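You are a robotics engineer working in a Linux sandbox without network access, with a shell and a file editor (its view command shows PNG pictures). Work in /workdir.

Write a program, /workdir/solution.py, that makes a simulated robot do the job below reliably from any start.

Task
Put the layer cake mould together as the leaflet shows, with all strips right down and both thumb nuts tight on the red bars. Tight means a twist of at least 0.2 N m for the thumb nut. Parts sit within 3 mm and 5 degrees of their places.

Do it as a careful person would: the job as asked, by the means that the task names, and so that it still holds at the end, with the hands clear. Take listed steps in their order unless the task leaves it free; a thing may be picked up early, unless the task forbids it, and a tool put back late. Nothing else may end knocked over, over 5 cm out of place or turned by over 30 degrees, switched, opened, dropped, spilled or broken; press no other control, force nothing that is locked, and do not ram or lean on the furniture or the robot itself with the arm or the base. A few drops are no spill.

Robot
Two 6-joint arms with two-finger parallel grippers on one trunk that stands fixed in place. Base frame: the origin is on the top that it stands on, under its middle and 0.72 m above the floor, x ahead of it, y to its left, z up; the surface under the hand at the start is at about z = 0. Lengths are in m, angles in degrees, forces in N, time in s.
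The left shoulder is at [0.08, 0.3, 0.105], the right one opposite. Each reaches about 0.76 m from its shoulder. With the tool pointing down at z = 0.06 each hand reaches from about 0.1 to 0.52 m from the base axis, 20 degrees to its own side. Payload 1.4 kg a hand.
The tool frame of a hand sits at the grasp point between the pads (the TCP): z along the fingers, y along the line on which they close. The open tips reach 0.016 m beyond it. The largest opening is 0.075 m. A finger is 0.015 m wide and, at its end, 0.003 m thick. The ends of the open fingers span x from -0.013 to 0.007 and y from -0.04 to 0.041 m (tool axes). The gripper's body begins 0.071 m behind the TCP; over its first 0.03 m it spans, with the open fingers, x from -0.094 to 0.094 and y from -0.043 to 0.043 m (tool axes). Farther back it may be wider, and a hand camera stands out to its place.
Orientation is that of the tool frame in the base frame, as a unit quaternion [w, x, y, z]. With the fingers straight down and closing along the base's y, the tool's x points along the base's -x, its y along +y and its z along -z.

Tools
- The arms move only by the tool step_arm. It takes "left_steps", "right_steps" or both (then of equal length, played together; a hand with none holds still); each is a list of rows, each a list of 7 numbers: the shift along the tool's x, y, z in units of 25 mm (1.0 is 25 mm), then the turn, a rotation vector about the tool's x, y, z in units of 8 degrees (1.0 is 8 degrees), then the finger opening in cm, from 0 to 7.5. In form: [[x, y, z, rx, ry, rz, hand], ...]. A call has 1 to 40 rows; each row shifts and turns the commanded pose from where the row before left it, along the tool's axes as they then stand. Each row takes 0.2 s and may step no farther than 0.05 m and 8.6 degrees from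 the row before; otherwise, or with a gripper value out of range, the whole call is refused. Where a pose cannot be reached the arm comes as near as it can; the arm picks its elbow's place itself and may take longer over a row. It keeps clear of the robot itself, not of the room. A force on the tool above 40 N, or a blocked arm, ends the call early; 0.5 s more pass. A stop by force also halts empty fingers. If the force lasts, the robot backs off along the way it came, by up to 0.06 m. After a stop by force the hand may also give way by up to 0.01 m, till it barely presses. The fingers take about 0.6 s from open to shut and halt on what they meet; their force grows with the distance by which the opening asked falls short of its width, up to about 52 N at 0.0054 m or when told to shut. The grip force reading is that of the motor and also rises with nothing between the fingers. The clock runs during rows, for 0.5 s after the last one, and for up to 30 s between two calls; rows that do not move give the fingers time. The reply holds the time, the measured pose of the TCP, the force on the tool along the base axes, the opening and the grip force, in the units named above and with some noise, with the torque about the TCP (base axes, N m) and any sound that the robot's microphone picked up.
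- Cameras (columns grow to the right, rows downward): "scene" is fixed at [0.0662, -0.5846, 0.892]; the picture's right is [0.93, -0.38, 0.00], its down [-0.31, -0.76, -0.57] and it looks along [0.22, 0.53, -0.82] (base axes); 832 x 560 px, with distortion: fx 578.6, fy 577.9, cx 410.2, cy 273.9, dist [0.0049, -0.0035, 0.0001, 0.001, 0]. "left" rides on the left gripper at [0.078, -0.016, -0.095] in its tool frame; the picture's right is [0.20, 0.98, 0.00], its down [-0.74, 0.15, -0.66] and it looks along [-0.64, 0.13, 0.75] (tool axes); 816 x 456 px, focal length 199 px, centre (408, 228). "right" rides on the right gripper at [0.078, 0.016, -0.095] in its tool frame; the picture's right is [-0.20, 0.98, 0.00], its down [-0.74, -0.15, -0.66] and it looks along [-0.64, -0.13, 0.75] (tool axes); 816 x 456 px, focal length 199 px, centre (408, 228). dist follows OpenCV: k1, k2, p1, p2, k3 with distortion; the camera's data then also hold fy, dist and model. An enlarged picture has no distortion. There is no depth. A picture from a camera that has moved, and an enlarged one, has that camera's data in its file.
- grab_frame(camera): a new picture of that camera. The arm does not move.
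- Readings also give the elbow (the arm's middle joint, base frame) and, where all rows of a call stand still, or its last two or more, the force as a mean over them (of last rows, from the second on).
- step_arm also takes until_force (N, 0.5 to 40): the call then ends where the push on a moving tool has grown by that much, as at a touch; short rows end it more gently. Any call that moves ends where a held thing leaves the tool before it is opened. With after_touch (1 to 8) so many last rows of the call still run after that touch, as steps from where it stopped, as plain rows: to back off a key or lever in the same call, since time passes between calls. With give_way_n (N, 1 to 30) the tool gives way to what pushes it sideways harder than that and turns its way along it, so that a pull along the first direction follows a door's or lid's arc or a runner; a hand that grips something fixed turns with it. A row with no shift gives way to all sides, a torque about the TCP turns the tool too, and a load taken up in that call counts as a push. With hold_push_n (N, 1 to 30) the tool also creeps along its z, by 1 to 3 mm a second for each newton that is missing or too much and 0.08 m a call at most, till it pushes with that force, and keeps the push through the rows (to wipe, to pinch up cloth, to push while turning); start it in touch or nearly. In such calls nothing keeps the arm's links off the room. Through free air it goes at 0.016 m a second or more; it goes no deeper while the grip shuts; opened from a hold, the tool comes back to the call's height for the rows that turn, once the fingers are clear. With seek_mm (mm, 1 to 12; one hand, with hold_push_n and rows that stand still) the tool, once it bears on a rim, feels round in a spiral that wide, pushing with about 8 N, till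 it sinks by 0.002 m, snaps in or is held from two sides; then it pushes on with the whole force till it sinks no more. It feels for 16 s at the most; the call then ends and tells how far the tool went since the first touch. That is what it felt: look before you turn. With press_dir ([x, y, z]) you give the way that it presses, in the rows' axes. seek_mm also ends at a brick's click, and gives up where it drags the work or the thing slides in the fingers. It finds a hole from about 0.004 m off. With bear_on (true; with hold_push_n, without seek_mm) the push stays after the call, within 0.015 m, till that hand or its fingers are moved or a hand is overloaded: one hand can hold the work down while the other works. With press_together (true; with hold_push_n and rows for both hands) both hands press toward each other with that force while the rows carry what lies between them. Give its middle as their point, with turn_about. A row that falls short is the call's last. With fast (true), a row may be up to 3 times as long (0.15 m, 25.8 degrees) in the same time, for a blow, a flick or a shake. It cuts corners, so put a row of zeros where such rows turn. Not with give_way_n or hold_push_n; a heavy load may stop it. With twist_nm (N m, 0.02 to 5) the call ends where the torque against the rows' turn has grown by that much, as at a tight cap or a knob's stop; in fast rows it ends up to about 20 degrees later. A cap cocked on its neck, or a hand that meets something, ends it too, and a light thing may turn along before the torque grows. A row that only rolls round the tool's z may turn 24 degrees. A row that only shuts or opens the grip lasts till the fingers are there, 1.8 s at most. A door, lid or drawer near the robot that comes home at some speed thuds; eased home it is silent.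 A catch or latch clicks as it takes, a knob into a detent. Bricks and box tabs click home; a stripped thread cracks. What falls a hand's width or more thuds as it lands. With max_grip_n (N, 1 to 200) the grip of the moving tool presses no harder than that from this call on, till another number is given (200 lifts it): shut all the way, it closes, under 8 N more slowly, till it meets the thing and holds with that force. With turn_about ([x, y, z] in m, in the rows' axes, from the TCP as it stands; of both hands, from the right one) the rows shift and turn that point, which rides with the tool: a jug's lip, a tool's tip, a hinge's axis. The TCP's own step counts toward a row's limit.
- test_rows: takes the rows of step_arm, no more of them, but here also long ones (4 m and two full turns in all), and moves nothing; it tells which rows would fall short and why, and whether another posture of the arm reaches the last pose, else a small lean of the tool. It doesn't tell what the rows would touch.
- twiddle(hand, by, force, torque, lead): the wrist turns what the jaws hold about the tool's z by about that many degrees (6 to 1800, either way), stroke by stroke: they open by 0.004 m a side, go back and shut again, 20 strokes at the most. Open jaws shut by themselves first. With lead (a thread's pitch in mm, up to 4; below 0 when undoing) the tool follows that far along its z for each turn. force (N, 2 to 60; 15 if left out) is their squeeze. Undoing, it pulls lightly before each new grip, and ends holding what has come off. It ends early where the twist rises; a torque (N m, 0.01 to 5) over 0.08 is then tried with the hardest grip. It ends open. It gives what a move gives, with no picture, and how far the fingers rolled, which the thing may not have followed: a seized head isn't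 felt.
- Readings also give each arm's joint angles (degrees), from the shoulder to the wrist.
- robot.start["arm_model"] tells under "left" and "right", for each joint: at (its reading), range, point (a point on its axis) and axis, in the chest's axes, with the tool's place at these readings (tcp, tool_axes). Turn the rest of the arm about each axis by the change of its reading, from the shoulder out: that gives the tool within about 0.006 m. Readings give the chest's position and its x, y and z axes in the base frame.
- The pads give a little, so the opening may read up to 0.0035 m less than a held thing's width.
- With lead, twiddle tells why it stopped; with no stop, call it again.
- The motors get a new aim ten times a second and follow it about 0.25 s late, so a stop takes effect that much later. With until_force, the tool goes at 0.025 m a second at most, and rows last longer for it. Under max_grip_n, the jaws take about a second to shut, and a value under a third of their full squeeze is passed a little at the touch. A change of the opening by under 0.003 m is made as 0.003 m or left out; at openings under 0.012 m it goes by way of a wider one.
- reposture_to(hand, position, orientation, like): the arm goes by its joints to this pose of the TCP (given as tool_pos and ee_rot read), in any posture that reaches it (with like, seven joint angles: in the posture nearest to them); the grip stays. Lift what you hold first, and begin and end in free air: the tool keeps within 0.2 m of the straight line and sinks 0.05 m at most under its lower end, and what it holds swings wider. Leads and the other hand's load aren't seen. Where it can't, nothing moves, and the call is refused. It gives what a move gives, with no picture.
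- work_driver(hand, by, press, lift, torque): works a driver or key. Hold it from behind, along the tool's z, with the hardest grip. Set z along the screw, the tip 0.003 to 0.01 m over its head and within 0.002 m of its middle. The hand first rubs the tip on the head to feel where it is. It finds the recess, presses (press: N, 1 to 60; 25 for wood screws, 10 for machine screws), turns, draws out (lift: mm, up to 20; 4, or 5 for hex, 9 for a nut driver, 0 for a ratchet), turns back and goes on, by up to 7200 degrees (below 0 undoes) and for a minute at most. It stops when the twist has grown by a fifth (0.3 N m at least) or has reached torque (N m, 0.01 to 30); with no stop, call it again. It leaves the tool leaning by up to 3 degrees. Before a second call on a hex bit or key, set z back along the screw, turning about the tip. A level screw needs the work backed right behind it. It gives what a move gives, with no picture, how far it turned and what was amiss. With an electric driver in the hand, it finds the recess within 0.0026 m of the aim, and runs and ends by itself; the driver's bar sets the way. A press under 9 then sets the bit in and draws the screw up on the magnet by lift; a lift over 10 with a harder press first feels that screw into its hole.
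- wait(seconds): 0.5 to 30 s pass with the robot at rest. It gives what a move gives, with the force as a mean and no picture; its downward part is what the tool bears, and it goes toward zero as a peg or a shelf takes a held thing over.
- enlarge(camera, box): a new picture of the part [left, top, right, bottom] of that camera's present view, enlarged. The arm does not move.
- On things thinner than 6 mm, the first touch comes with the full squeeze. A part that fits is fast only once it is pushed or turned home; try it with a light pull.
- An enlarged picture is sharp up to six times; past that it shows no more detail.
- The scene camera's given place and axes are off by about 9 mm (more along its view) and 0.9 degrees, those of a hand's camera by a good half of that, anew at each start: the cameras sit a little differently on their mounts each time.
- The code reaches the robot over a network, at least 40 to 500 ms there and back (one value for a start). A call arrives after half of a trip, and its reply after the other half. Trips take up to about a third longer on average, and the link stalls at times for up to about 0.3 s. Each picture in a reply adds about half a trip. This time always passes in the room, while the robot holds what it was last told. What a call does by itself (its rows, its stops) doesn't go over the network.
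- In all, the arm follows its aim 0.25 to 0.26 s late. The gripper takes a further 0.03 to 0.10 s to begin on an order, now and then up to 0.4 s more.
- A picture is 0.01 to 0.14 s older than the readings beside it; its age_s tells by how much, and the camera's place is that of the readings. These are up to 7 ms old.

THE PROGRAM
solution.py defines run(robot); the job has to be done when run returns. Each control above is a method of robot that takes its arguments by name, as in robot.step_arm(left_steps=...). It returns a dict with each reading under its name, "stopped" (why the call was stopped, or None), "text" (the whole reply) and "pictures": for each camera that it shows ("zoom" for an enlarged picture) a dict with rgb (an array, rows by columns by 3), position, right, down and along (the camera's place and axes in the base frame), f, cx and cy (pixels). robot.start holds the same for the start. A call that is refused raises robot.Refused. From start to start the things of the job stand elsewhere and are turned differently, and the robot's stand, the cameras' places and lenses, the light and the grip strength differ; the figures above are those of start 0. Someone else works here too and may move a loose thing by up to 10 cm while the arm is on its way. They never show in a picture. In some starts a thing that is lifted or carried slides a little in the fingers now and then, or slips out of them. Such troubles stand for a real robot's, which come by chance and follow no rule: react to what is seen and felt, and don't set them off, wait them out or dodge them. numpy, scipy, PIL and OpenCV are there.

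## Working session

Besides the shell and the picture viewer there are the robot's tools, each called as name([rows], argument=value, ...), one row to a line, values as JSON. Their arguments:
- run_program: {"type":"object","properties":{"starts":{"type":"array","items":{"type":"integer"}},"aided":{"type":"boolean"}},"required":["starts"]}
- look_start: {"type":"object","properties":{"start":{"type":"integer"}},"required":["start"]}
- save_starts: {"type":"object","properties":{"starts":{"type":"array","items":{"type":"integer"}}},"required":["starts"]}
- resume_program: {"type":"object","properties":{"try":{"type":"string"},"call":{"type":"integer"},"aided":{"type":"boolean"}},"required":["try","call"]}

Start 0 reads:
clock: 0.0
left_tool_pos: [0.3963, 0.2959, 0.1211]
left_ee_rot: [-0.004, -0.001, 1.0, -0.004]
left_ft_force: [0.1, -0.4, -0.2]
left_wrist_torque: [-0.02, -0.03, 0.01]
left_finger_gap: 0.075
left_grip_force: 0.1
left_joint angles: [0.5, 24.7, 0.0, 75.4, 80.3, 89.6, 0.5]
left_elbow: [0.19, 0.2991, 0.3451]
right_tool_pos: [0.3969, -0.2958, 0.1247]
right_ee_rot: [-0.008, 0.001, 1.0, 0.003]
right_ft_force: [0.1, -0.3, -0.1]
right_wrist_torque: [0.01, 0.0, 0.02]
right_finger_gap: 0.075
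right_grip_force: 0.1
right_joint angles: [0.4, 25.4, 0.0, 73.6, 81.9, 89.6, 0.5]
right_elbow: [0.1929, -0.2989, 0.343]
chest position: [-0.0, -0.0001, 0.105]
chest axes: [[1.0, 0.0, 0.0], [0.0, 1.0, 0.0], [0.0, 0.0, 1.0]]
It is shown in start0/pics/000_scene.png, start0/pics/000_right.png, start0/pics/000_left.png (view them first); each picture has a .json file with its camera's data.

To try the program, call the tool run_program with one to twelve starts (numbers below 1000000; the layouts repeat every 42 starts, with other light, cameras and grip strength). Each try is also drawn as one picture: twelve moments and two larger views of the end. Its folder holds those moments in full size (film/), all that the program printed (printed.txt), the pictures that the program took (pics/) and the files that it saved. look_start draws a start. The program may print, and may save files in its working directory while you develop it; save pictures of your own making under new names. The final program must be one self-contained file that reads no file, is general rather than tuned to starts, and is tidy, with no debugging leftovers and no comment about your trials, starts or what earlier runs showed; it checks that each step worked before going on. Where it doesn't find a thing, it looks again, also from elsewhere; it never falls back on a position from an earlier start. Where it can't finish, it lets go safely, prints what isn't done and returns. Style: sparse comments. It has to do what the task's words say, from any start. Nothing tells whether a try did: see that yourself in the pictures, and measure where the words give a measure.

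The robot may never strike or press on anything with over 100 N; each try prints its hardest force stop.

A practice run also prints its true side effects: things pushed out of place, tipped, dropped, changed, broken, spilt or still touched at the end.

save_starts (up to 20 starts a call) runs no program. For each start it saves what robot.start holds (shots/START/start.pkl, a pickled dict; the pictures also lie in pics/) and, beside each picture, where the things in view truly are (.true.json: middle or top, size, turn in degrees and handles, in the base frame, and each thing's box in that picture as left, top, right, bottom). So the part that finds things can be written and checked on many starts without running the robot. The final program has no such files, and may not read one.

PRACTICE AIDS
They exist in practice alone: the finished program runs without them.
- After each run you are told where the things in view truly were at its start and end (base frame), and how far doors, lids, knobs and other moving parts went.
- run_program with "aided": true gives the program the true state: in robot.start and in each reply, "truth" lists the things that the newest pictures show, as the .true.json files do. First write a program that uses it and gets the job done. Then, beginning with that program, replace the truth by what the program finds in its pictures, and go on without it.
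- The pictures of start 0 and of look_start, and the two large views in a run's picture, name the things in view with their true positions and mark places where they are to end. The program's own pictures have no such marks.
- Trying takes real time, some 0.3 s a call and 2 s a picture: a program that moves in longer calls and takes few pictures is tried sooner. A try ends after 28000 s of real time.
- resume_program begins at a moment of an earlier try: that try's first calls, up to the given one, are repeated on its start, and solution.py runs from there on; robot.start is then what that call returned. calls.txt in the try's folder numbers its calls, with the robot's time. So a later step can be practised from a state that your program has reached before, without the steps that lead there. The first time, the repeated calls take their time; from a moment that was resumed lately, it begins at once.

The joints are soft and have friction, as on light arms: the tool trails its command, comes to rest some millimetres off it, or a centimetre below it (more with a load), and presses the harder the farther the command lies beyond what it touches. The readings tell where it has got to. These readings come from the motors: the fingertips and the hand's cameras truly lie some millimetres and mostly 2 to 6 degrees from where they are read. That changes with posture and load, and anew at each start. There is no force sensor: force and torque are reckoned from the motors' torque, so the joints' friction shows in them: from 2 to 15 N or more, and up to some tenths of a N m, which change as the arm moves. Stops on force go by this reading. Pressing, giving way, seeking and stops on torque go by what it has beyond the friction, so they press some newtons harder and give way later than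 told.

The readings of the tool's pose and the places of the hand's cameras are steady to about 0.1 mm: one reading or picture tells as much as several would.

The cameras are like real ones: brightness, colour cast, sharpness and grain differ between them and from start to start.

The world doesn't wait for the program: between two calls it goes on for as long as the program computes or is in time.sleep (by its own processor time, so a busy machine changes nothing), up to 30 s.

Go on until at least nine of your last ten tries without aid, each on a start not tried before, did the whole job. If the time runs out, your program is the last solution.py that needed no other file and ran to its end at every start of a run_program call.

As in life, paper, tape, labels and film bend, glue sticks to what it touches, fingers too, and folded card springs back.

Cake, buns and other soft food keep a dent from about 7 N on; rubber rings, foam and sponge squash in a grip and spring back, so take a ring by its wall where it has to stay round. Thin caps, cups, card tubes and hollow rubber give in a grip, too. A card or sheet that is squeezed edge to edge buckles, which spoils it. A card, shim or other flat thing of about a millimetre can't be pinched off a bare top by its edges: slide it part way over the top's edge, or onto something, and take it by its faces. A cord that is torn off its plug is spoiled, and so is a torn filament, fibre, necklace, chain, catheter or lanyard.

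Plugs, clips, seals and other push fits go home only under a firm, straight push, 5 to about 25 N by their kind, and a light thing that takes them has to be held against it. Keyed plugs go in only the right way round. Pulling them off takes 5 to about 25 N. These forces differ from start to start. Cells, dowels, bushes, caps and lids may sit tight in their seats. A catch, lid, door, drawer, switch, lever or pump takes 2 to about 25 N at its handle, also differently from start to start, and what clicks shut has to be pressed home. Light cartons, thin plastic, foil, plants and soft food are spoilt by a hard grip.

```bash
cd /workdir; ls -laR . | head -50; cat start0/pics/*.json; nproc; python3 -V; free -g
```

```text
.:
total 16
drwxr-xr-x  4 agent agent 4096 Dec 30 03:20 .
drwxr-xr-x 22 root  root  4096 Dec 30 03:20 ..
drwxr-xr-x  2 agent agent 4096 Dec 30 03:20 pics
drwxr-xr-x  3 agent agent 4096 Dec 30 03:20 start0

./pics:
total 8
drwxr-xr-x 2 agent agent 4096 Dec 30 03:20 .
drwxr-xr-x 4 agent agent 4096 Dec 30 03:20 ..

./start0:
total 12
drwxr-xr-x 3 agent agent 4096 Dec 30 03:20 .
drwxr-xr-x 4 agent agent 4096 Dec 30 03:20 ..
drwxr-xr-x 2 agent agent 4096 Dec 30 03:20 pics

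./start0/pics:
total 1828
drwxr-xr-x 2 agent agent   4096 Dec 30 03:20 .
drwxr-xr-x 3 agent agent   4096 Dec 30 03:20 ..
-rw-r--r-- 1 agent agent    199 Jan  1  1970 000_left.json
-rw-r--r-- 1 agent agent 545716 Jan  1  1970 000_left.png
-rw-r--r-- 1 agent agent    196 Jan  1  1970 000_right.json
-rw-r--r-- 1 agent agent 526470 Jan  1  1970 000_right.png
-rw-r--r-- 1 agent agent    275 Jan  1  1970 000_scene.json
-rw-r--r-- 1 agent agent 770501 Jan  1  1970 000_scene.png
{"position": [0.3199, 0.2801, 0.2167], "right": [-0.2043, 0.9789, -0.0044], "down": [0.7437, 0.1581, 0.6496], "along": [0.6366, 0.1295, -0.7603], "f": 198.8, "cx": 408.0, "cy": 228.0, "age_s": 0.024}{"position": [0.3202, -0.28, 0.222], "right": [0.2039, 0.979, 0.0043], "down": [0.7497, -0.1589, 0.6424], "along": [0.6296, -0.1278, -0.7664], "f": 198.8, "cx": 408.0, "cy": 228.0, "age_s": 0.044}{"position": [0.0662, -0.5846, 0.892], "right": [0.9258, -0.3779, 0.0], "down": [-0.3099, -0.7592, -0.5723], "along": [0.2163, 0.5298, -0.8201], "f": 578.6, "cx": 410.2, "cy": 273.9, "fy": 577.9, "dist": [0.0049, -0.0035, 0.0001, 0.001, 0], "model": "radial", "age_s": 0.044}2
Python 3.13.15
               total        used        free      shared  buff/cache   available
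Mem:               3           0           3           0           0           3
Swap:              0           0           0
```

View /workdir/start0/pics/000_scene.png

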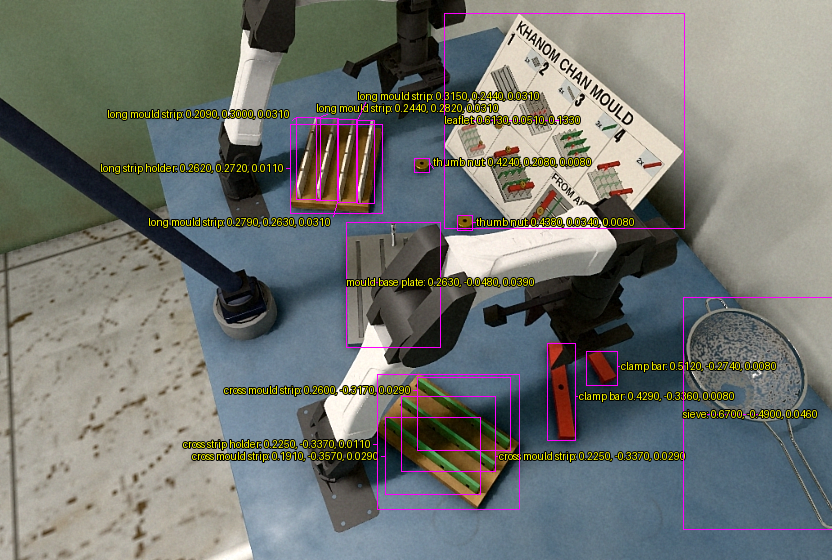

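View /workdir/start0/pics/000_right.png

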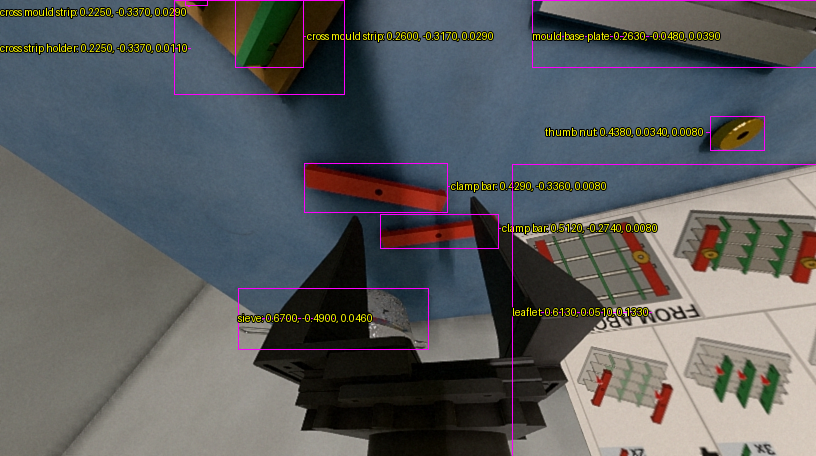

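View /workdir/start0/pics/000_left.png

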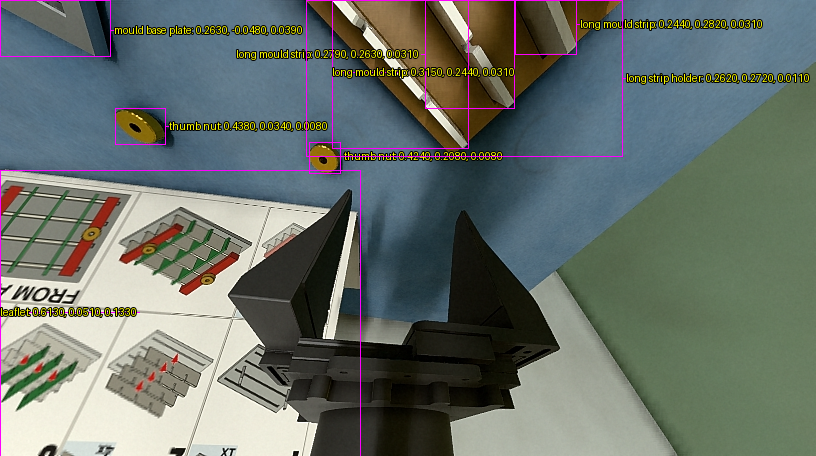

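save_starts(starts=[0,1,2,3,4,5,6,7,8,9,10,11,12,13,14,15,16,17,18,19])

```text
shots/0: start.pkl, pics/000_scene.true.json, pics/000_right.true.json, pics/000_left.true.json
shots/1: start.pkl, pics/000_scene.true.json, pics/000_right.true.json, pics/000_left.true.json
shots/2: start.pkl, pics/000_scene.true.json, pics/000_right.true.json, pics/000_left.true.json
shots/3: start.pkl, pics/000_scene.true.json, pics/000_right.true.json, pics/000_left.true.json
shots/4: start.pkl, pics/000_scene.true.json, pics/000_right.true.json, pics/000_left.true.json
shots/5: start.pkl, pics/000_scene.true.json, pics/000_right.true.json, pics/000_left.true.json
shots/6: start.pkl, pics/000_scene.true.json, pics/000_right.true.json, pics/000_left.true.json
shots/7: start.pkl, pics/000_scene.true.json, pics/000_right.true.json, pics/000_left.true.json
shots/8: start.pkl, pics/000_scene.true.json, pics/000_right.true.json, pics/000_left.true.json
shots/9: start.pkl, pics/000_scene.true.json, pics/000_right.true.json, pics/000_left.true.json
shots/10: start.pkl, pics/000_scene.true.json, pics/000_right.true.json, pics/000_left.true.json
shots/11: start.pkl, pics/000_scene.true.json, pics/000_right.true.json, pics/000_left.true.json
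shots/12: start.pkl, pics/000_scene.true.json, pics/000_right.true.json, pics/000_left.true.json
shots/13: start.pkl, pics/000_scene.true.json, pics/000_right.true.json, pics/000_left.true.json
shots/14: start.pkl, pics/000_scene.true.json, pics/000_right.true.json, pics/000_left.true.json
shots/15: start.pkl, pics/000_scene.true.json, pics/000_right.true.json, pics/000_left.true.json
shots/16: start.pkl, pics/000_scene.true.json, pics/000_right.true.json, pics/000_left.true.json
shots/17: start.pkl, pics/000_scene.true.json, pics/000_right.true.json, pics/000_left.true.json
shots/18: start.pkl, pics/000_scene.true.json, pics/000_right.true.json, pics/000_left.true.json
shots/19: start.pkl, pics/000_scene.true.json, pics/000_right.true.json, pics/000_left.true.json
```

save_starts(starts=[20,21,22,23,24,25,26,27,28,29,30,31,32,33,34,35,36,37,38,39])

```text
shots/20: start.pkl, pics/000_scene.true.json, pics/000_right.true.json, pics/000_left.true.json
shots/21: start.pkl, pics/000_scene.true.json, pics/000_right.true.json, pics/000_left.true.json
shots/22: start.pkl, pics/000_scene.true.json, pics/000_right.true.json, pics/000_left.true.json
shots/23: start.pkl, pics/000_scene.true.json, pics/000_right.true.json, pics/000_left.true.json
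shots/24: start.pkl, pics/000_scene.true.json, pics/000_right.true.json, pics/000_left.true.json
shots/25: start.pkl, pics/000_scene.true.json, pics/000_right.true.json, pics/000_left.true.json
shots/26: start.pkl, pics/000_scene.true.json, pics/000_right.true.json, pics/000_left.true.json
shots/27: start.pkl, pics/000_scene.true.json, pics/000_right.true.json, pics/000_left.true.json
shots/28: start.pkl, pics/000_scene.true.json, pics/000_right.true.json, pics/000_left.true.json
shots/29: start.pkl, pics/000_scene.true.json, pics/000_right.true.json, pics/000_left.true.json
shots/30: start.pkl, pics/000_scene.true.json, pics/000_right.true.json, pics/000_left.true.json
shots/31: start.pkl, pics/000_scene.true.json, pics/000_right.true.json, pics/000_left.true.json
shots/32: start.pkl, pics/000_scene.true.json, pics/000_right.true.json, pics/000_left.true.json
shots/33: start.pkl, pics/000_scene.true.json, pics/000_right.true.json, pics/000_left.true.json
shots/34: start.pkl, pics/000_scene.true.json, pics/000_right.true.json, pics/000_left.true.json
shots/35: start.pkl, pics/000_scene.true.json, pics/000_right.true.json, pics/000_left.true.json
shots/36: start.pkl, pics/000_scene.true.json, pics/000_right.true.json, pics/000_left.true.json
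shots/37: start.pkl, pics/000_scene.true.json, pics/000_right.true.json, pics/000_left.true.json
shots/38: start.pkl, pics/000_scene.true.json, pics/000_right.true.json, pics/000_left.true.json
shots/39: start.pkl, pics/000_scene.true.json, pics/000_right.true.json, pics/000_left.true.json
```

```bash
cd /workdir; ls shots/0 shots/0/pics; cat shots/0/pics/000_scene.true.json; echo; python3 -c "
import pickle
s=pickle.load(open('shots/0/start.pkl','rb'))
for k,v in s.items():
    if k=='pictures':
        for c,p in v.items(): print(c,{a:(b if a!='rgb' else b.shape) for a,b in p.items()})
    else: print(k,repr(v))
"; pip list 2>/dev/null; which gcc g++ cc
```

```text
shots/0:
pics
start.pkl

shots/0/pics:
000_left.json
000_left.png
000_left.true.json
000_right.json
000_right.png
000_right.true.json
000_scene.json
000_scene.png
000_scene.true.json
{"time_s": 0.0, "things": [{"name": "mould base plate", "centre": [0.263, -0.048, 0.039], "size": [0.23, 0.18, 0.077], "yaw": -108.0, "tilt": 0, "foot_top_z": [0.0, 0.077], "box": [346, 222, 440, 347]}, {"name": "long mould strip", "centre": [0.209, 0.3, 0.031], "size": [0.204, 0.005, 0.044], "yaw": -118.0, "tilt": 0, "foot_top_z": [0.009, 0.053], "box": [296, 117, 320, 199]}, {"name": "long mould strip", "centre": [0.244, 0.282, 0.031], "size": [0.204, 0.005, 0.044], "yaw": -118.0, "tilt": 0, "foot_top_z": [0.009, 0.053], "box": [316, 118, 338, 200]}, {"name": "long mould strip", "centre": [0.279, 0.263, 0.031], "size": [0.204, 0.005, 0.044], "yaw": -118.0, "tilt": 0, "foot_top_z": [0.009, 0.053], "box": [337, 119, 356, 202]}, {"name": "long mould strip", "centre": [0.315, 0.244, 0.031], "size": [0.204, 0.005, 0.044], "yaw": -118.0, "tilt": 0, "foot_top_z": [0.009, 0.053], "box": [357, 120, 374, 203]}, {"name": "cross mould strip",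 "centre": [0.191, -0.357, 0.029], "size": [0.166, 0.005, 0.04], "yaw": -60.0, "tilt": 0, "foot_top_z": [0.009, 0.049], "box": [385, 417, 480, 494]}, {"name": "cross mould strip", "centre": [0.225, -0.337, 0.029], "size": [0.166, 0.005, 0.04], "yaw": -60.0, "tilt": 0, "foot_top_z": [0.009, 0.049], "box": [401, 396, 495, 471]}, {"name": "cross mould strip", "centre": [0.26, -0.317, 0.029], "size": [0.166, 0.005, 0.04], "yaw": -60.0, "tilt": 0, "foot_top_z": [0.009, 0.049], "box": [417, 377, 510, 450]}, {"name": "clamp bar", "centre": [0.429, -0.336, 0.008], "size": [0.16, 0.022, 0.016], "yaw": 66.0, "tilt": 0, "foot_top_z": [0.0, 0.016], "box": [547, 343, 575, 440]}, {"name": "clamp bar", "centre": [0.512, -0.274, 0.008], "size": [0.16, 0.022, 0.016], "yaw": 88.0, "tilt": 0, "foot_top_z": [0.0, 0.016], "box": [586, 351, 617, 385]}, {"name": "thumb nut", "centre": [0.438, 0.034, 0.008], "size": [0.03, 0.03, 0.016], "yaw": 172.0, "tilt": 0, "foot_top_z": [0.0, 0.016], "box": [457, 215, 472, 230]}, {"name": "thumb nut", "centre": [0.424, 0.208, 0.008], "size": [0.03, 0.03, 0.016], "yaw": -94.0, "tilt": 0, "foot_top_z": [0.0, 0.016], "box": [414, 158, 429, 172]}, {"name": "long strip holder", "centre": [0.262, 0.272, 0.011], "size": [0.226, 0.154, 0.021], "yaw": -118.0, "tilt": 0, "foot_top_z": [0.0, 0.021], "box": [290, 124, 382, 213]}, {"name": "cross strip holder", "centre": [0.225, -0.337, 0.011], "size": [0.188, 0.114, 0.021], "yaw": -60.0, "tilt": 0, "foot_top_z": [0.0, 0.021], "box": [377, 374, 519, 509]}, {"name": "leaflet", "centre": [0.613, 0.051, 0.133], "size": [0.42, 0.193, 0.265], "yaw": -83.0, "tilt": 0, "foot_top_z": [0.0, 0.265], "box": [444, 13, 684, 228]}, {"name": "sieve", "centre": [0.67, -0.49, 0.046], "size": [0.347, 0.17, 0.093], "yaw": -100.0, "tilt":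 0, "foot_top_z": [0.0, 0.093], "handles": [[0.651, -0.596, 0.061]], "box": [683, 297, 837, 529]}]}
stopped None
text 'clock: 0.0\nleft_tool_pos: [0.3963, 0.2959, 0.1211]\nleft_ee_rot: [-0.004, -0.001, 1.0, -0.004]\nleft_ft_force: [0.1, -0.4, -0.2]\nleft_wrist_torque: [-0.02, -0.03, 0.01]\nleft_finger_gap: 0.075\nleft_grip_force: 0.1\nleft_joint angles: [0.5, 24.7, 0.0, 75.4, 80.3, 89.6, 0.5]\nleft_elbow: [0.19, 0.2991, 0.3451]\nright_tool_pos: [0.3969, -0.2958, 0.1247]\nright_ee_rot: [-0.008, 0.001, 1.0, 0.003]\nright_ft_force: [0.1, -0.3, -0.1]\nright_wrist_torque: [0.01, 0.0, 0.02]\nright_finger_gap: 0.075\nright_grip_force: 0.1\nright_joint angles: [0.4, 25.4, 0.0, 73.6, 81.9, 89.6, 0.5]\nright_elbow: [0.1929, -0.2989, 0.343]\nchest position: [-0.0, -0.0001, 0.105]\nchest axes: [[1.0, 0.0, 0.0], [0.0, 1.0, 0.0], [0.0, 0.0, 1.0]]'
clock 0.0
left_tool_pos [0.3963, 0.2959, 0.1211]
left_ee_rot [-0.004, -0.001, 1.0, -0.004]
left_ft_force [0.1, -0.4, -0.2]
left_wrist_torque [-0.02, -0.03, 0.01]
left_finger_gap 0.075
left_grip_force 0.1
left_joint angles [0.5, 24.7, 0.0, 75.4, 80.3, 89.6, 0.5]
left_elbow [0.19, 0.2991, 0.3451]
right_tool_pos [0.3969, -0.2958, 0.1247]
right_ee_rot [-0.008, 0.001, 1.0, 0.003]
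right_ft_force [0.1, -0.3, -0.1]
right_wrist_torque [0.01, 0.0, 0.02]
right_finger_gap 0.075
right_grip_force 0.1
right_joint angles [0.4, 25.4, 0.0, 73.6, 81.9, 89.6, 0.5]
right_elbow [0.1929, -0.2989, 0.343]
chest position [-0.0, -0.0001, 0.105]
chest axes [[1.0, 0.0, 0.0], [0.0, 1.0, 0.0], [0.0, 0.0, 1.0]]
scene {'position': array([ 0.0662, -0.5846,  0.892 ]), 'right': array([ 0.9258, -0.3779,  0.    ]), 'down': array([-0.3099, -0.7592, -0.5723]), 'along': array([ 0.2163,  0.5298, -0.8201]), 'f': 578.6, 'cx': 410.2, 'cy': 273.9, 'fy': 577.9, 'dist': array([ 0.0049, -0.0035,  0.0001,  0.001 ,  0.    ]), 'model': 'radial', 'age_s': 0.044, 'rgb': (560, 832, 3)}
right {'position': array([ 0.3202, -0.28  ,  0.222 ]), 'right': array([0.2039, 0.979 , 0.0043]), 'down': array([ 0.7497, -0.1589,  0.6424]), 'along': array([ 0.6296, -0.1278, -0.7664]), 'f': 198.8, 'cx': 408.0, 'cy': 228.0, 'age_s': 0.044, 'rgb': (456, 816, 3)}
left {'position': array([0.3199, 0.2801, 0.2167]), 'right': array([-0.2043,  0.9789, -0.0044]), 'down': array([0.7437, 0.1581, 0.6496]), 'along': array([ 0.6366,  0.1295, -0.7603]), 'f': 198.8, 'cx': 408.0, 'cy': 228.0, 'age_s': 0.024, 'rgb': (456, 816, 3)}
arm_model {'left': {'at': [0.46, 24.71, 0.0, 75.36, 80.33, 89.61, 0.54], 'range': [[-148.0, 173.0], [-88.0, 118.0], [0.0, 0.0], [2.0, 175.0], [-88.0, 88.0], [2.0, 178.0], [-118.0, 118.0]], 'point': [[0.06, 0.3, -0.0409], [0.08, 0.2998, 0.0], [0.08, 0.2998, 0.0], [0.1904, 0.2989, 0.2399], [0.4421, 0.2969, 0.2561], [0.4811, 0.2966, 0.1818], [0.4413, 0.2967, 0.1468]], 'axis': [[0.0, 0.0, -1.0], [0.008, 1.0, 0.0], [0.0, 0.0, 0.0], [0.008, 1.0, 0.0], [0.008, 1.0, 0.0], [0.9999, -0.008, -0.007], [0.007, 0.0067, 1.0]], 'slides': [False, False, False, False, False, False, False], 'tcp': [0.3964, 0.2958, 0.0161],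 'tool_axes': [[-1.0, -0.0014, 0.007], [-0.0015, 1.0, -0.0067], [-0.007, -0.0067, -1.0]]}, 'right': {'at': [0.45, 25.44, 0.0, 73.57, 81.92, 89.57, 0.5], 'range': [[-148.0, 173.0], [-88.0, 118.0], [0.0, 0.0], [2.0, 175.0], [-88.0, 88.0], [2.0, 178.0], [-118.0, 118.0]], 'point': [[0.06, -0.3, -0.0409], [0.08, -0.2998, 0.0], [0.08, -0.2998, 0.0], [0.1934, -0.2989, 0.2384], [0.4448, -0.297, 0.2593], [0.4831, -0.2967, 0.1846], [0.443, -0.2967, 0.15]], 'axis': [[0.0, 0.0, 1.0], [-0.0078, 1.0, 0.0], [0.0, 0.0, 0.0], [-0.0078, 1.0, 0.0], [-0.0078, 1.0, 0.0], [-0.9998, -0.0078, 0.0164], [-0.0165, 0.0074, -0.9998]], 'slides': [False, False, False, False, False, False, False], 'tcp': [0.3968, -0.2957, 0.0197], 'tool_axes': [[-0.9999, 0.0009, 0.0165], [0.001, 1.0, 0.0074], [-0.0165, 0.0074, -0.9998]]}}which: no gcc in (/usr/local/sbin:/usr/local/bin:/usr/sbin:/usr/bin:/sbin:/bin)
which: no g++ in (/usr/local/sbin:/usr/local/bin:/usr/sbin:/usr/bin:/sbin:/bin)
which: no cc in (/usr/local/sbin:/usr/local/bin:/usr/sbin:/usr/bin:/sbin:/bin)
```

save_starts(starts=[40,41,42,43])

```text
shots/40: start.pkl, pics/000_scene.true.json, pics/000_right.true.json, pics/000_left.true.json
shots/41: start.pkl, pics/000_scene.true.json, pics/000_right.true.json, pics/000_left.true.json
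shots/42: start.pkl, pics/000_scene.true.json, pics/000_right.true.json, pics/000_left.true.json
shots/43: start.pkl, pics/000_scene.true.json, pics/000_right.true.json, pics/000_left.true.json
```

```bash
cd /workdir; mkdir -p tmp; python3 -c "
import pickle,cv2,numpy as np
for g in range(4):
  ims=[]
  for i in range(g*6,g*6+6):
    s=pickle.load(open(f'shots/{i}/start.pkl','rb'))
    im=s['pictures']['scene']['rgb'][:,:,::-1].copy()
    cv2.putText(im,str(i),(10,40),0,1.2,(0,0,255),2)
    ims.append(im)
  cv2.imwrite(f'tmp/m{g}.png',np.vstack([np.hstack(ims[k*2:k*2+2]) for k in range(3)]))
import json
for i in range(40):
    t=json.load(open(f'shots/{i}/pics/000_scene.true.json'))['things']
    print(i,' | '.join(f\"{x['name'].split()[0][:2]+x['name'].split()[-1][:2]} {x['centre'][0]:.2f},{x['centre'][1]:.2f},{x['yaw']:.0f}\" + (str(x['size']) if x['name'] in ('mould base plate',) else '') for x in t if 'mould strip' not in x['name']))
"; python3 -c "
import scipy,cv2,PIL,numpy;print(scipy.__version__,cv2.__version__,numpy.__version__)
import matplotlib"
```

```text
0 mopl 0.26,-0.05,-108[0.23, 0.18, 0.077] | clba 0.43,-0.34,66 | clba 0.51,-0.27,88 | thnu 0.44,0.03,172 | thnu 0.42,0.21,-94 | loho 0.26,0.27,-118 | crho 0.23,-0.34,-60 | lele 0.61,0.05,-83 | sisi 0.67,-0.49,-100
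1 mopl 0.31,-0.13,-8[0.23, 0.18, 0.077] | clba 0.40,-0.34,-102 | clba 0.49,-0.41,-85 | thnu 0.51,-0.08,79 | thnu 0.60,0.13,49 | crho 0.23,-0.40,-113 | loho 0.35,0.13,-96
2 mopl 0.26,0.06,1[0.23, 0.18, 0.077] | clba 0.38,-0.14,-94 | clba 0.51,-0.07,84 | thnu 0.50,0.10,-10 | thnu 0.40,0.39,-163 | loho 0.27,0.35,-98 | crho 0.23,-0.24,-75 | sisi 0.67,-0.39,-100 | lele 0.67,0.16,-84
3 mopl 0.24,0.05,14[0.23, 0.18, 0.077] | clba 0.38,-0.17,112 | clba 0.47,-0.25,-103 | thnu 0.46,0.27,-53 | thnu 0.44,0.21,-69 | loho 0.27,0.34,-77 | crho 0.23,-0.20,-121 | lele 0.62,0.10,-93 | sisi 0.67,-0.39,-100
4 mopl 0.24,-0.05,10[0.23, 0.18, 0.077] | clba 0.39,-0.30,-91 | clba 0.46,-0.30,72 | thnu 0.50,0.04,-10 | thnu 0.43,0.27,-130 | loho 0.30,0.27,-84 | crho 0.28,-0.34,-78 | sisi 0.67,-0.49,-100 | lele 0.66,-0.06,-93
5 mopl 0.18,0.09,-177[0.23, 0.18, 0.077] | clba 0.40,-0.26,75 | clba 0.45,-0.10,13 | thnu 0.41,0.03,-125 | thnu 0.50,0.33,27 | loho 0.31,0.36,-117 | crho 0.19,-0.13,-75 | sisi 0.67,-0.39,-100 | lele 0.68,0.04,-87
6 mopl 0.30,-0.11,158[0.23, 0.18, 0.077] | clba 0.40,-0.37,-93 | clba 0.47,-0.36,-101 | thnu 0.49,-0.09,-81 | thnu 0.52,0.06,-166 | loho 0.32,0.18,-87 | crho 0.28,-0.37,-111 | sisi 0.67,-0.54,-100 | lele 0.66,0.01,-91
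7 mopl 0.36,-0.20,-175[0.23, 0.18, 0.077] | clba 0.40,-0.44,-91 | clba 0.46,-0.43,-81 | thnu 0.48,-0.05,27 | thnu 0.45,0.06,169 | crho 0.28,-0.45,-102 | lele 0.64,-0.14,-85 | loho 0.19,0.09,-94 | sisi 0.67,-0.59,-100
8 mopl 0.22,-0.04,123[0.23, 0.18, 0.077] | clba 0.41,-0.33,90 | clba 0.50,-0.20,89 | thnu 0.47,-0.05,-18 | thnu 0.52,0.09,67 | loho 0.28,0.23,-94 | crho 0.21,-0.33,-77 | sisi 0.67,-0.49,-100 | lele 0.68,-0.01,-88
9 mopl 0.37,-0.06,-113[0.23, 0.18, 0.077] | clba 0.36,-0.38,-90 | clba 0.45,-0.30,-95 | thnu 0.51,0.17,-45 | thnu 0.59,0.22,-4 | loho 0.33,0.27,-60 | crho 0.26,-0.32,-100 | sisi 0.67,-0.49,-100 | lele 0.66,-0.05,-91
10 mopl 0.32,0.17,-79[0.23, 0.18, 0.077] | clba 0.38,-0.08,96 | clba 0.47,-0.12,-100 | thnu 0.49,0.24,76 | thnu 0.53,0.33,-67 | loho 0.27,0.46,-93 | sisi 0.67,-0.29,-100 | crho 0.15,-0.10,-108
11 mopl 0.29,0.14,12[0.23, 0.18, 0.077] | clba 0.38,-0.08,-115 | clba 0.49,-0.01,-78 | thnu 0.48,0.30,55 | thnu 0.45,0.40,142 | loho 0.25,0.45,-60 | sisi 0.67,-0.29,-100 | crho 0.17,-0.10,-119
12 mopl 0.41,0.06,-6[0.23, 0.18, 0.077] | clba 0.44,-0.18,-104 | clba 0.52,-0.23,88 | thnu 0.49,0.26,-29 | thnu 0.42,0.24,-80 | loho 0.28,0.32,-90 | crho 0.26,-0.26,-86 | sisi 0.67,-0.39,-100 | lele 0.67,0.05,-86
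13 mopl 0.27,-0.10,169[0.23, 0.18, 0.077] | clba 0.38,-0.33,-99 | clba 0.47,-0.26,99 | thnu 0.49,-0.06,-62 | thnu 0.47,0.19,10 | crho 0.23,-0.36,-108 | loho 0.24,0.17,-96 | lele 0.64,-0.05,-92 | sisi 0.67,-0.54,-100
14 mopl 0.40,-0.07,174[0.23, 0.18, 0.077] | clba 0.38,-0.32,-104 | clba 0.47,-0.28,-83 | thnu 0.41,0.07,-81 | thnu 0.51,0.09,65 | loho 0.26,0.22,-94 | crho 0.24,-0.34,-80 | sisi 0.67,-0.49,-100 | lele 0.68,-0.07,-86
15 mopl 0.35,0.03,-158[0.23, 0.18, 0.077] | clba 0.42,-0.24,109 | clba 0.52,-0.22,95 | thnu 0.42,0.26,-9 | thnu 0.47,0.20,-46 | loho 0.25,0.30,-78 | crho 0.27,-0.23,-85 | sisi 0.67,-0.39,-100 | lele 0.64,0.11,-94
16 mopl 0.29,0.14,15[0.23, 0.18, 0.077] | clba 0.41,-0.14,-87 | clba 0.49,0.04,-113 | thnu 0.43,0.33,-12 | thnu 0.49,0.37,138 | loho 0.24,0.41,-118 | sisi 0.67,-0.29,-100 | lele 0.67,0.17,-93 | crho 0.18,-0.12,-58
17 mopl 0.31,0.03,-84[0.23, 0.18, 0.077] | clba 0.39,-0.26,-95 | clba 0.51,-0.28,-93 | thnu 0.53,0.28,-128 | thnu 0.37,0.23,-84 | loho 0.24,0.36,-78 | crho 0.22,-0.23,-109 | sisi 0.67,-0.39,-100 | lele 0.68,0.05,-89
18 mopl 0.22,-0.10,-148[0.23, 0.18, 0.077] | clba 0.40,-0.27,-87 | clba 0.48,-0.35,-95 | thnu 0.47,0.00,-66 | thnu 0.52,0.30,109 | crho 0.26,-0.37,-107 | loho 0.25,0.17,-95 | lele 0.65,-0.10,-89 | sisi 0.67,-0.54,-100
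19 mopl 0.37,-0.10,-115[0.23, 0.18, 0.077] | clba 0.41,-0.37,-90 | clba 0.48,-0.38,81 | thnu 0.52,0.11,56 | thnu 0.52,0.21,-87 | loho 0.33,0.19,-80 | crho 0.29,-0.41,-82 | lele 0.68,-0.10,-86 | sisi 0.67,-0.54,-100
20 mopl 0.36,-0.01,-177[0.23, 0.18, 0.077] | clba 0.34,-0.29,-65 | clba 0.47,-0.27,-109 | thnu 0.49,0.14,45 | thnu 0.54,0.17,-170 | loho 0.31,0.27,-97 | crho 0.20,-0.23,-100 | sisi 0.67,-0.49,-100 | lele 0.68,-0.05,-90
21 mopl 0.38,-0.05,173[0.23, 0.18, 0.077] | clba 0.36,-0.27,-82 | clba 0.49,-0.25,-86 | thnu 0.42,0.15,73 | thnu 0.45,0.21,-122 | loho 0.26,0.27,-91 | crho 0.23,-0.31,-115 | sisi 0.67,-0.49,-100 | lele 0.62,0.04,-89
22 mopl 0.24,-0.09,107[0.23, 0.18, 0.077] | clba 0.41,-0.33,-93 | clba 0.51,-0.20,77 | thnu 0.44,-0.05,68 | thnu 0.51,0.12,-94 | loho 0.26,0.21,-99 | crho 0.26,-0.40,-113 | lele 0.67,-0.07,-89 | sisi 0.67,-0.54,-100
23 mopl 0.31,0.16,144[0.23, 0.18, 0.077] | clba 0.35,-0.15,-71 | clba 0.49,-0.13,-65 | thnu 0.51,0.39,-47 | thnu 0.44,0.42,33 | loho 0.29,0.47,-90 | crho 0.20,-0.13,-113 | sisi 0.67,-0.29,-100
24 mopl 0.21,-0.11,77[0.23, 0.18, 0.077] | clba 0.38,-0.38,-89 | clba 0.52,-0.33,-92 | thnu 0.48,-0.06,-139 | thnu 0.50,0.10,-19 | loho 0.29,0.19,-79 | crho 0.25,-0.38,-64 | sisi 0.67,-0.54,-100 | lele 0.67,-0.05,-96
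25 mopl 0.40,0.04,-164[0.23, 0.18, 0.077] | clba 0.32,-0.24,-88 | clba 0.40,-0.21,-62 | thnu 0.48,0.28,172 | thnu 0.37,0.23,-122 | loho 0.22,0.35,-99 | crho 0.18,-0.22,-92 | sisi 0.67,-0.39,-100 | lele 0.68,0.07,-90
26 mopl 0.37,0.24,85[0.23, 0.18, 0.077] | clba 0.51,0.01,-81 | clba 0.34,0.03,-59 | thnu 0.43,0.44,54 | thnu 0.46,0.53,-87 | lele 0.67,0.28,-85 | loho 0.23,0.53,-56 | sisi 0.67,-0.19,-100 | crho 0.15,0.06,-93
27 mopl 0.34,0.08,-6[0.23, 0.18, 0.077] | clba 0.37,-0.17,121 | clba 0.48,-0.28,68 | thnu 0.52,0.10,47 | thnu 0.53,0.33,99 | loho 0.30,0.34,-80 | crho 0.21,-0.15,-84 | sisi 0.67,-0.39,-100 | lele 0.67,0.03,-93
28 mopl 0.32,-0.06,111[0.23, 0.18, 0.077] | clba 0.46,-0.38,-157 | clba 0.51,-0.21,-67 | thnu 0.51,0.00,-21 | thnu 0.44,0.16,32 | crho 0.27,-0.32,-112 | loho 0.26,0.27,-65 | sisi 0.67,-0.49,-100 | lele 0.67,0.03,-92
29 mopl 0.36,-0.09,75[0.23, 0.18, 0.077] | clba 0.39,-0.38,-94 | clba 0.45,-0.40,-89 | thnu 0.54,-0.11,-121 | thnu 0.54,-0.03,-98 | loho 0.30,0.23,-89 | crho 0.26,-0.38,-96 | lele 0.68,-0.09,-87 | sisi 0.67,-0.54,-100
30 mopl 0.19,0.04,-8[0.23, 0.18, 0.077] | clba 0.43,-0.03,-44 | clba 0.46,-0.18,64 | thnu 0.45,0.16,77 | thnu 0.35,0.19,-3 | loho 0.24,0.35,-86 | crho 0.23,-0.19,-121 | sisi 0.67,-0.39,-100 | lele 0.69,0.03,-88
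31 mopl 0.33,0.05,176[0.23, 0.18, 0.077] | clba 0.40,-0.28,98 | clba 0.46,-0.32,-87 | thnu 0.41,0.26,101 | thnu 0.55,0.15,14 | loho 0.27,0.30,-103 | crho 0.19,-0.20,-101 | sisi 0.67,-0.39,-100 | lele 0.69,0.07,-89
32 mopl 0.40,0.05,121[0.23, 0.18, 0.077] | clba 0.38,-0.24,-91 | clba 0.46,-0.22,-113 | thnu 0.47,0.26,-41 | thnu 0.42,0.40,-56 | loho 0.26,0.37,-108 | sisi 0.67,-0.39,-100 | lele 0.67,0.14,-92 | crho 0.15,-0.13,-79
33 mopl 0.31,-0.11,21[0.23, 0.18, 0.077] | clba 0.41,-0.37,-90 | clba 0.50,-0.32,-92 | thnu 0.49,-0.01,54 | thnu 0.45,0.15,161 | crho 0.29,-0.38,-97 | loho 0.26,0.17,-68 | sisi 0.67,-0.54,-100 | lele 0.66,-0.02,-93
34 mopl 0.31,0.04,-2[0.23, 0.18, 0.077] | clba 0.37,-0.21,-106 | clba 0.45,-0.29,-98 | thnu 0.52,0.14,112 | thnu 0.48,0.33,-8 | loho 0.27,0.32,-91 | crho 0.24,-0.17,-100 | sisi 0.67,-0.44,-100 | lele 0.66,-0.01,-92
35 mopl 0.32,-0.07,11[0.23, 0.18, 0.077] | clba 0.39,-0.36,-108 | clba 0.49,-0.37,117 | thnu 0.51,0.06,88 | thnu 0.42,0.15,68 | loho 0.28,0.24,-79 | crho 0.20,-0.34,-73 | sisi 0.67,-0.49,-100 | lele 0.66,-0.01,-82
36 mopl 0.40,0.12,-38[0.23, 0.18, 0.077] | clba 0.23,-0.17,-131 | clba 0.32,-0.20,47 | thnu 0.62,0.20,-14 | thnu 0.63,0.37,-165 | sisi 0.34,-0.40,-145 | loho 0.45,0.42,-146 | lele 0.65,-0.08,-139 | crho 0.18,0.01,-140
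37 mopl 0.23,0.02,20[0.23, 0.18, 0.077] | clba 0.36,-0.20,-94 | clba 0.45,-0.26,94 | thnu 0.51,0.22,137 | thnu 0.45,0.32,-93 | loho 0.24,0.35,-64 | crho 0.21,-0.22,-85 | sisi 0.67,-0.39,-100 | lele 0.68,0.04,-85
38 mopl 0.35,0.06,-157[0.23, 0.18, 0.077] | clba 0.34,-0.21,-64 | clba 0.42,-0.23,89 | thnu 0.42,0.24,-76 | thnu 0.47,0.31,152 | loho 0.22,0.34,-98 | crho 0.21,-0.21,-83 | sisi 0.67,-0.39,-100 | lele 0.67,0.04,-86
39 mopl 0.35,0.05,16[0.23, 0.18, 0.077] | clba 0.34,-0.19,-81 | clba 0.44,-0.17,-108 | thnu 0.40,0.28,139 | thnu 0.47,0.27,-122 | loho 0.26,0.34,-88 | crho 0.21,-0.22,-76 | sisi 0.67,-0.39,-100 | lele 0.66,0.11,-79
1.16.1 4.12.0 2.3.5Traceback (most recent call last):
  File "<string>", line 3, in <module>
    import matplotlib
ModuleNotFoundError: No module named 'matplotlib'
```

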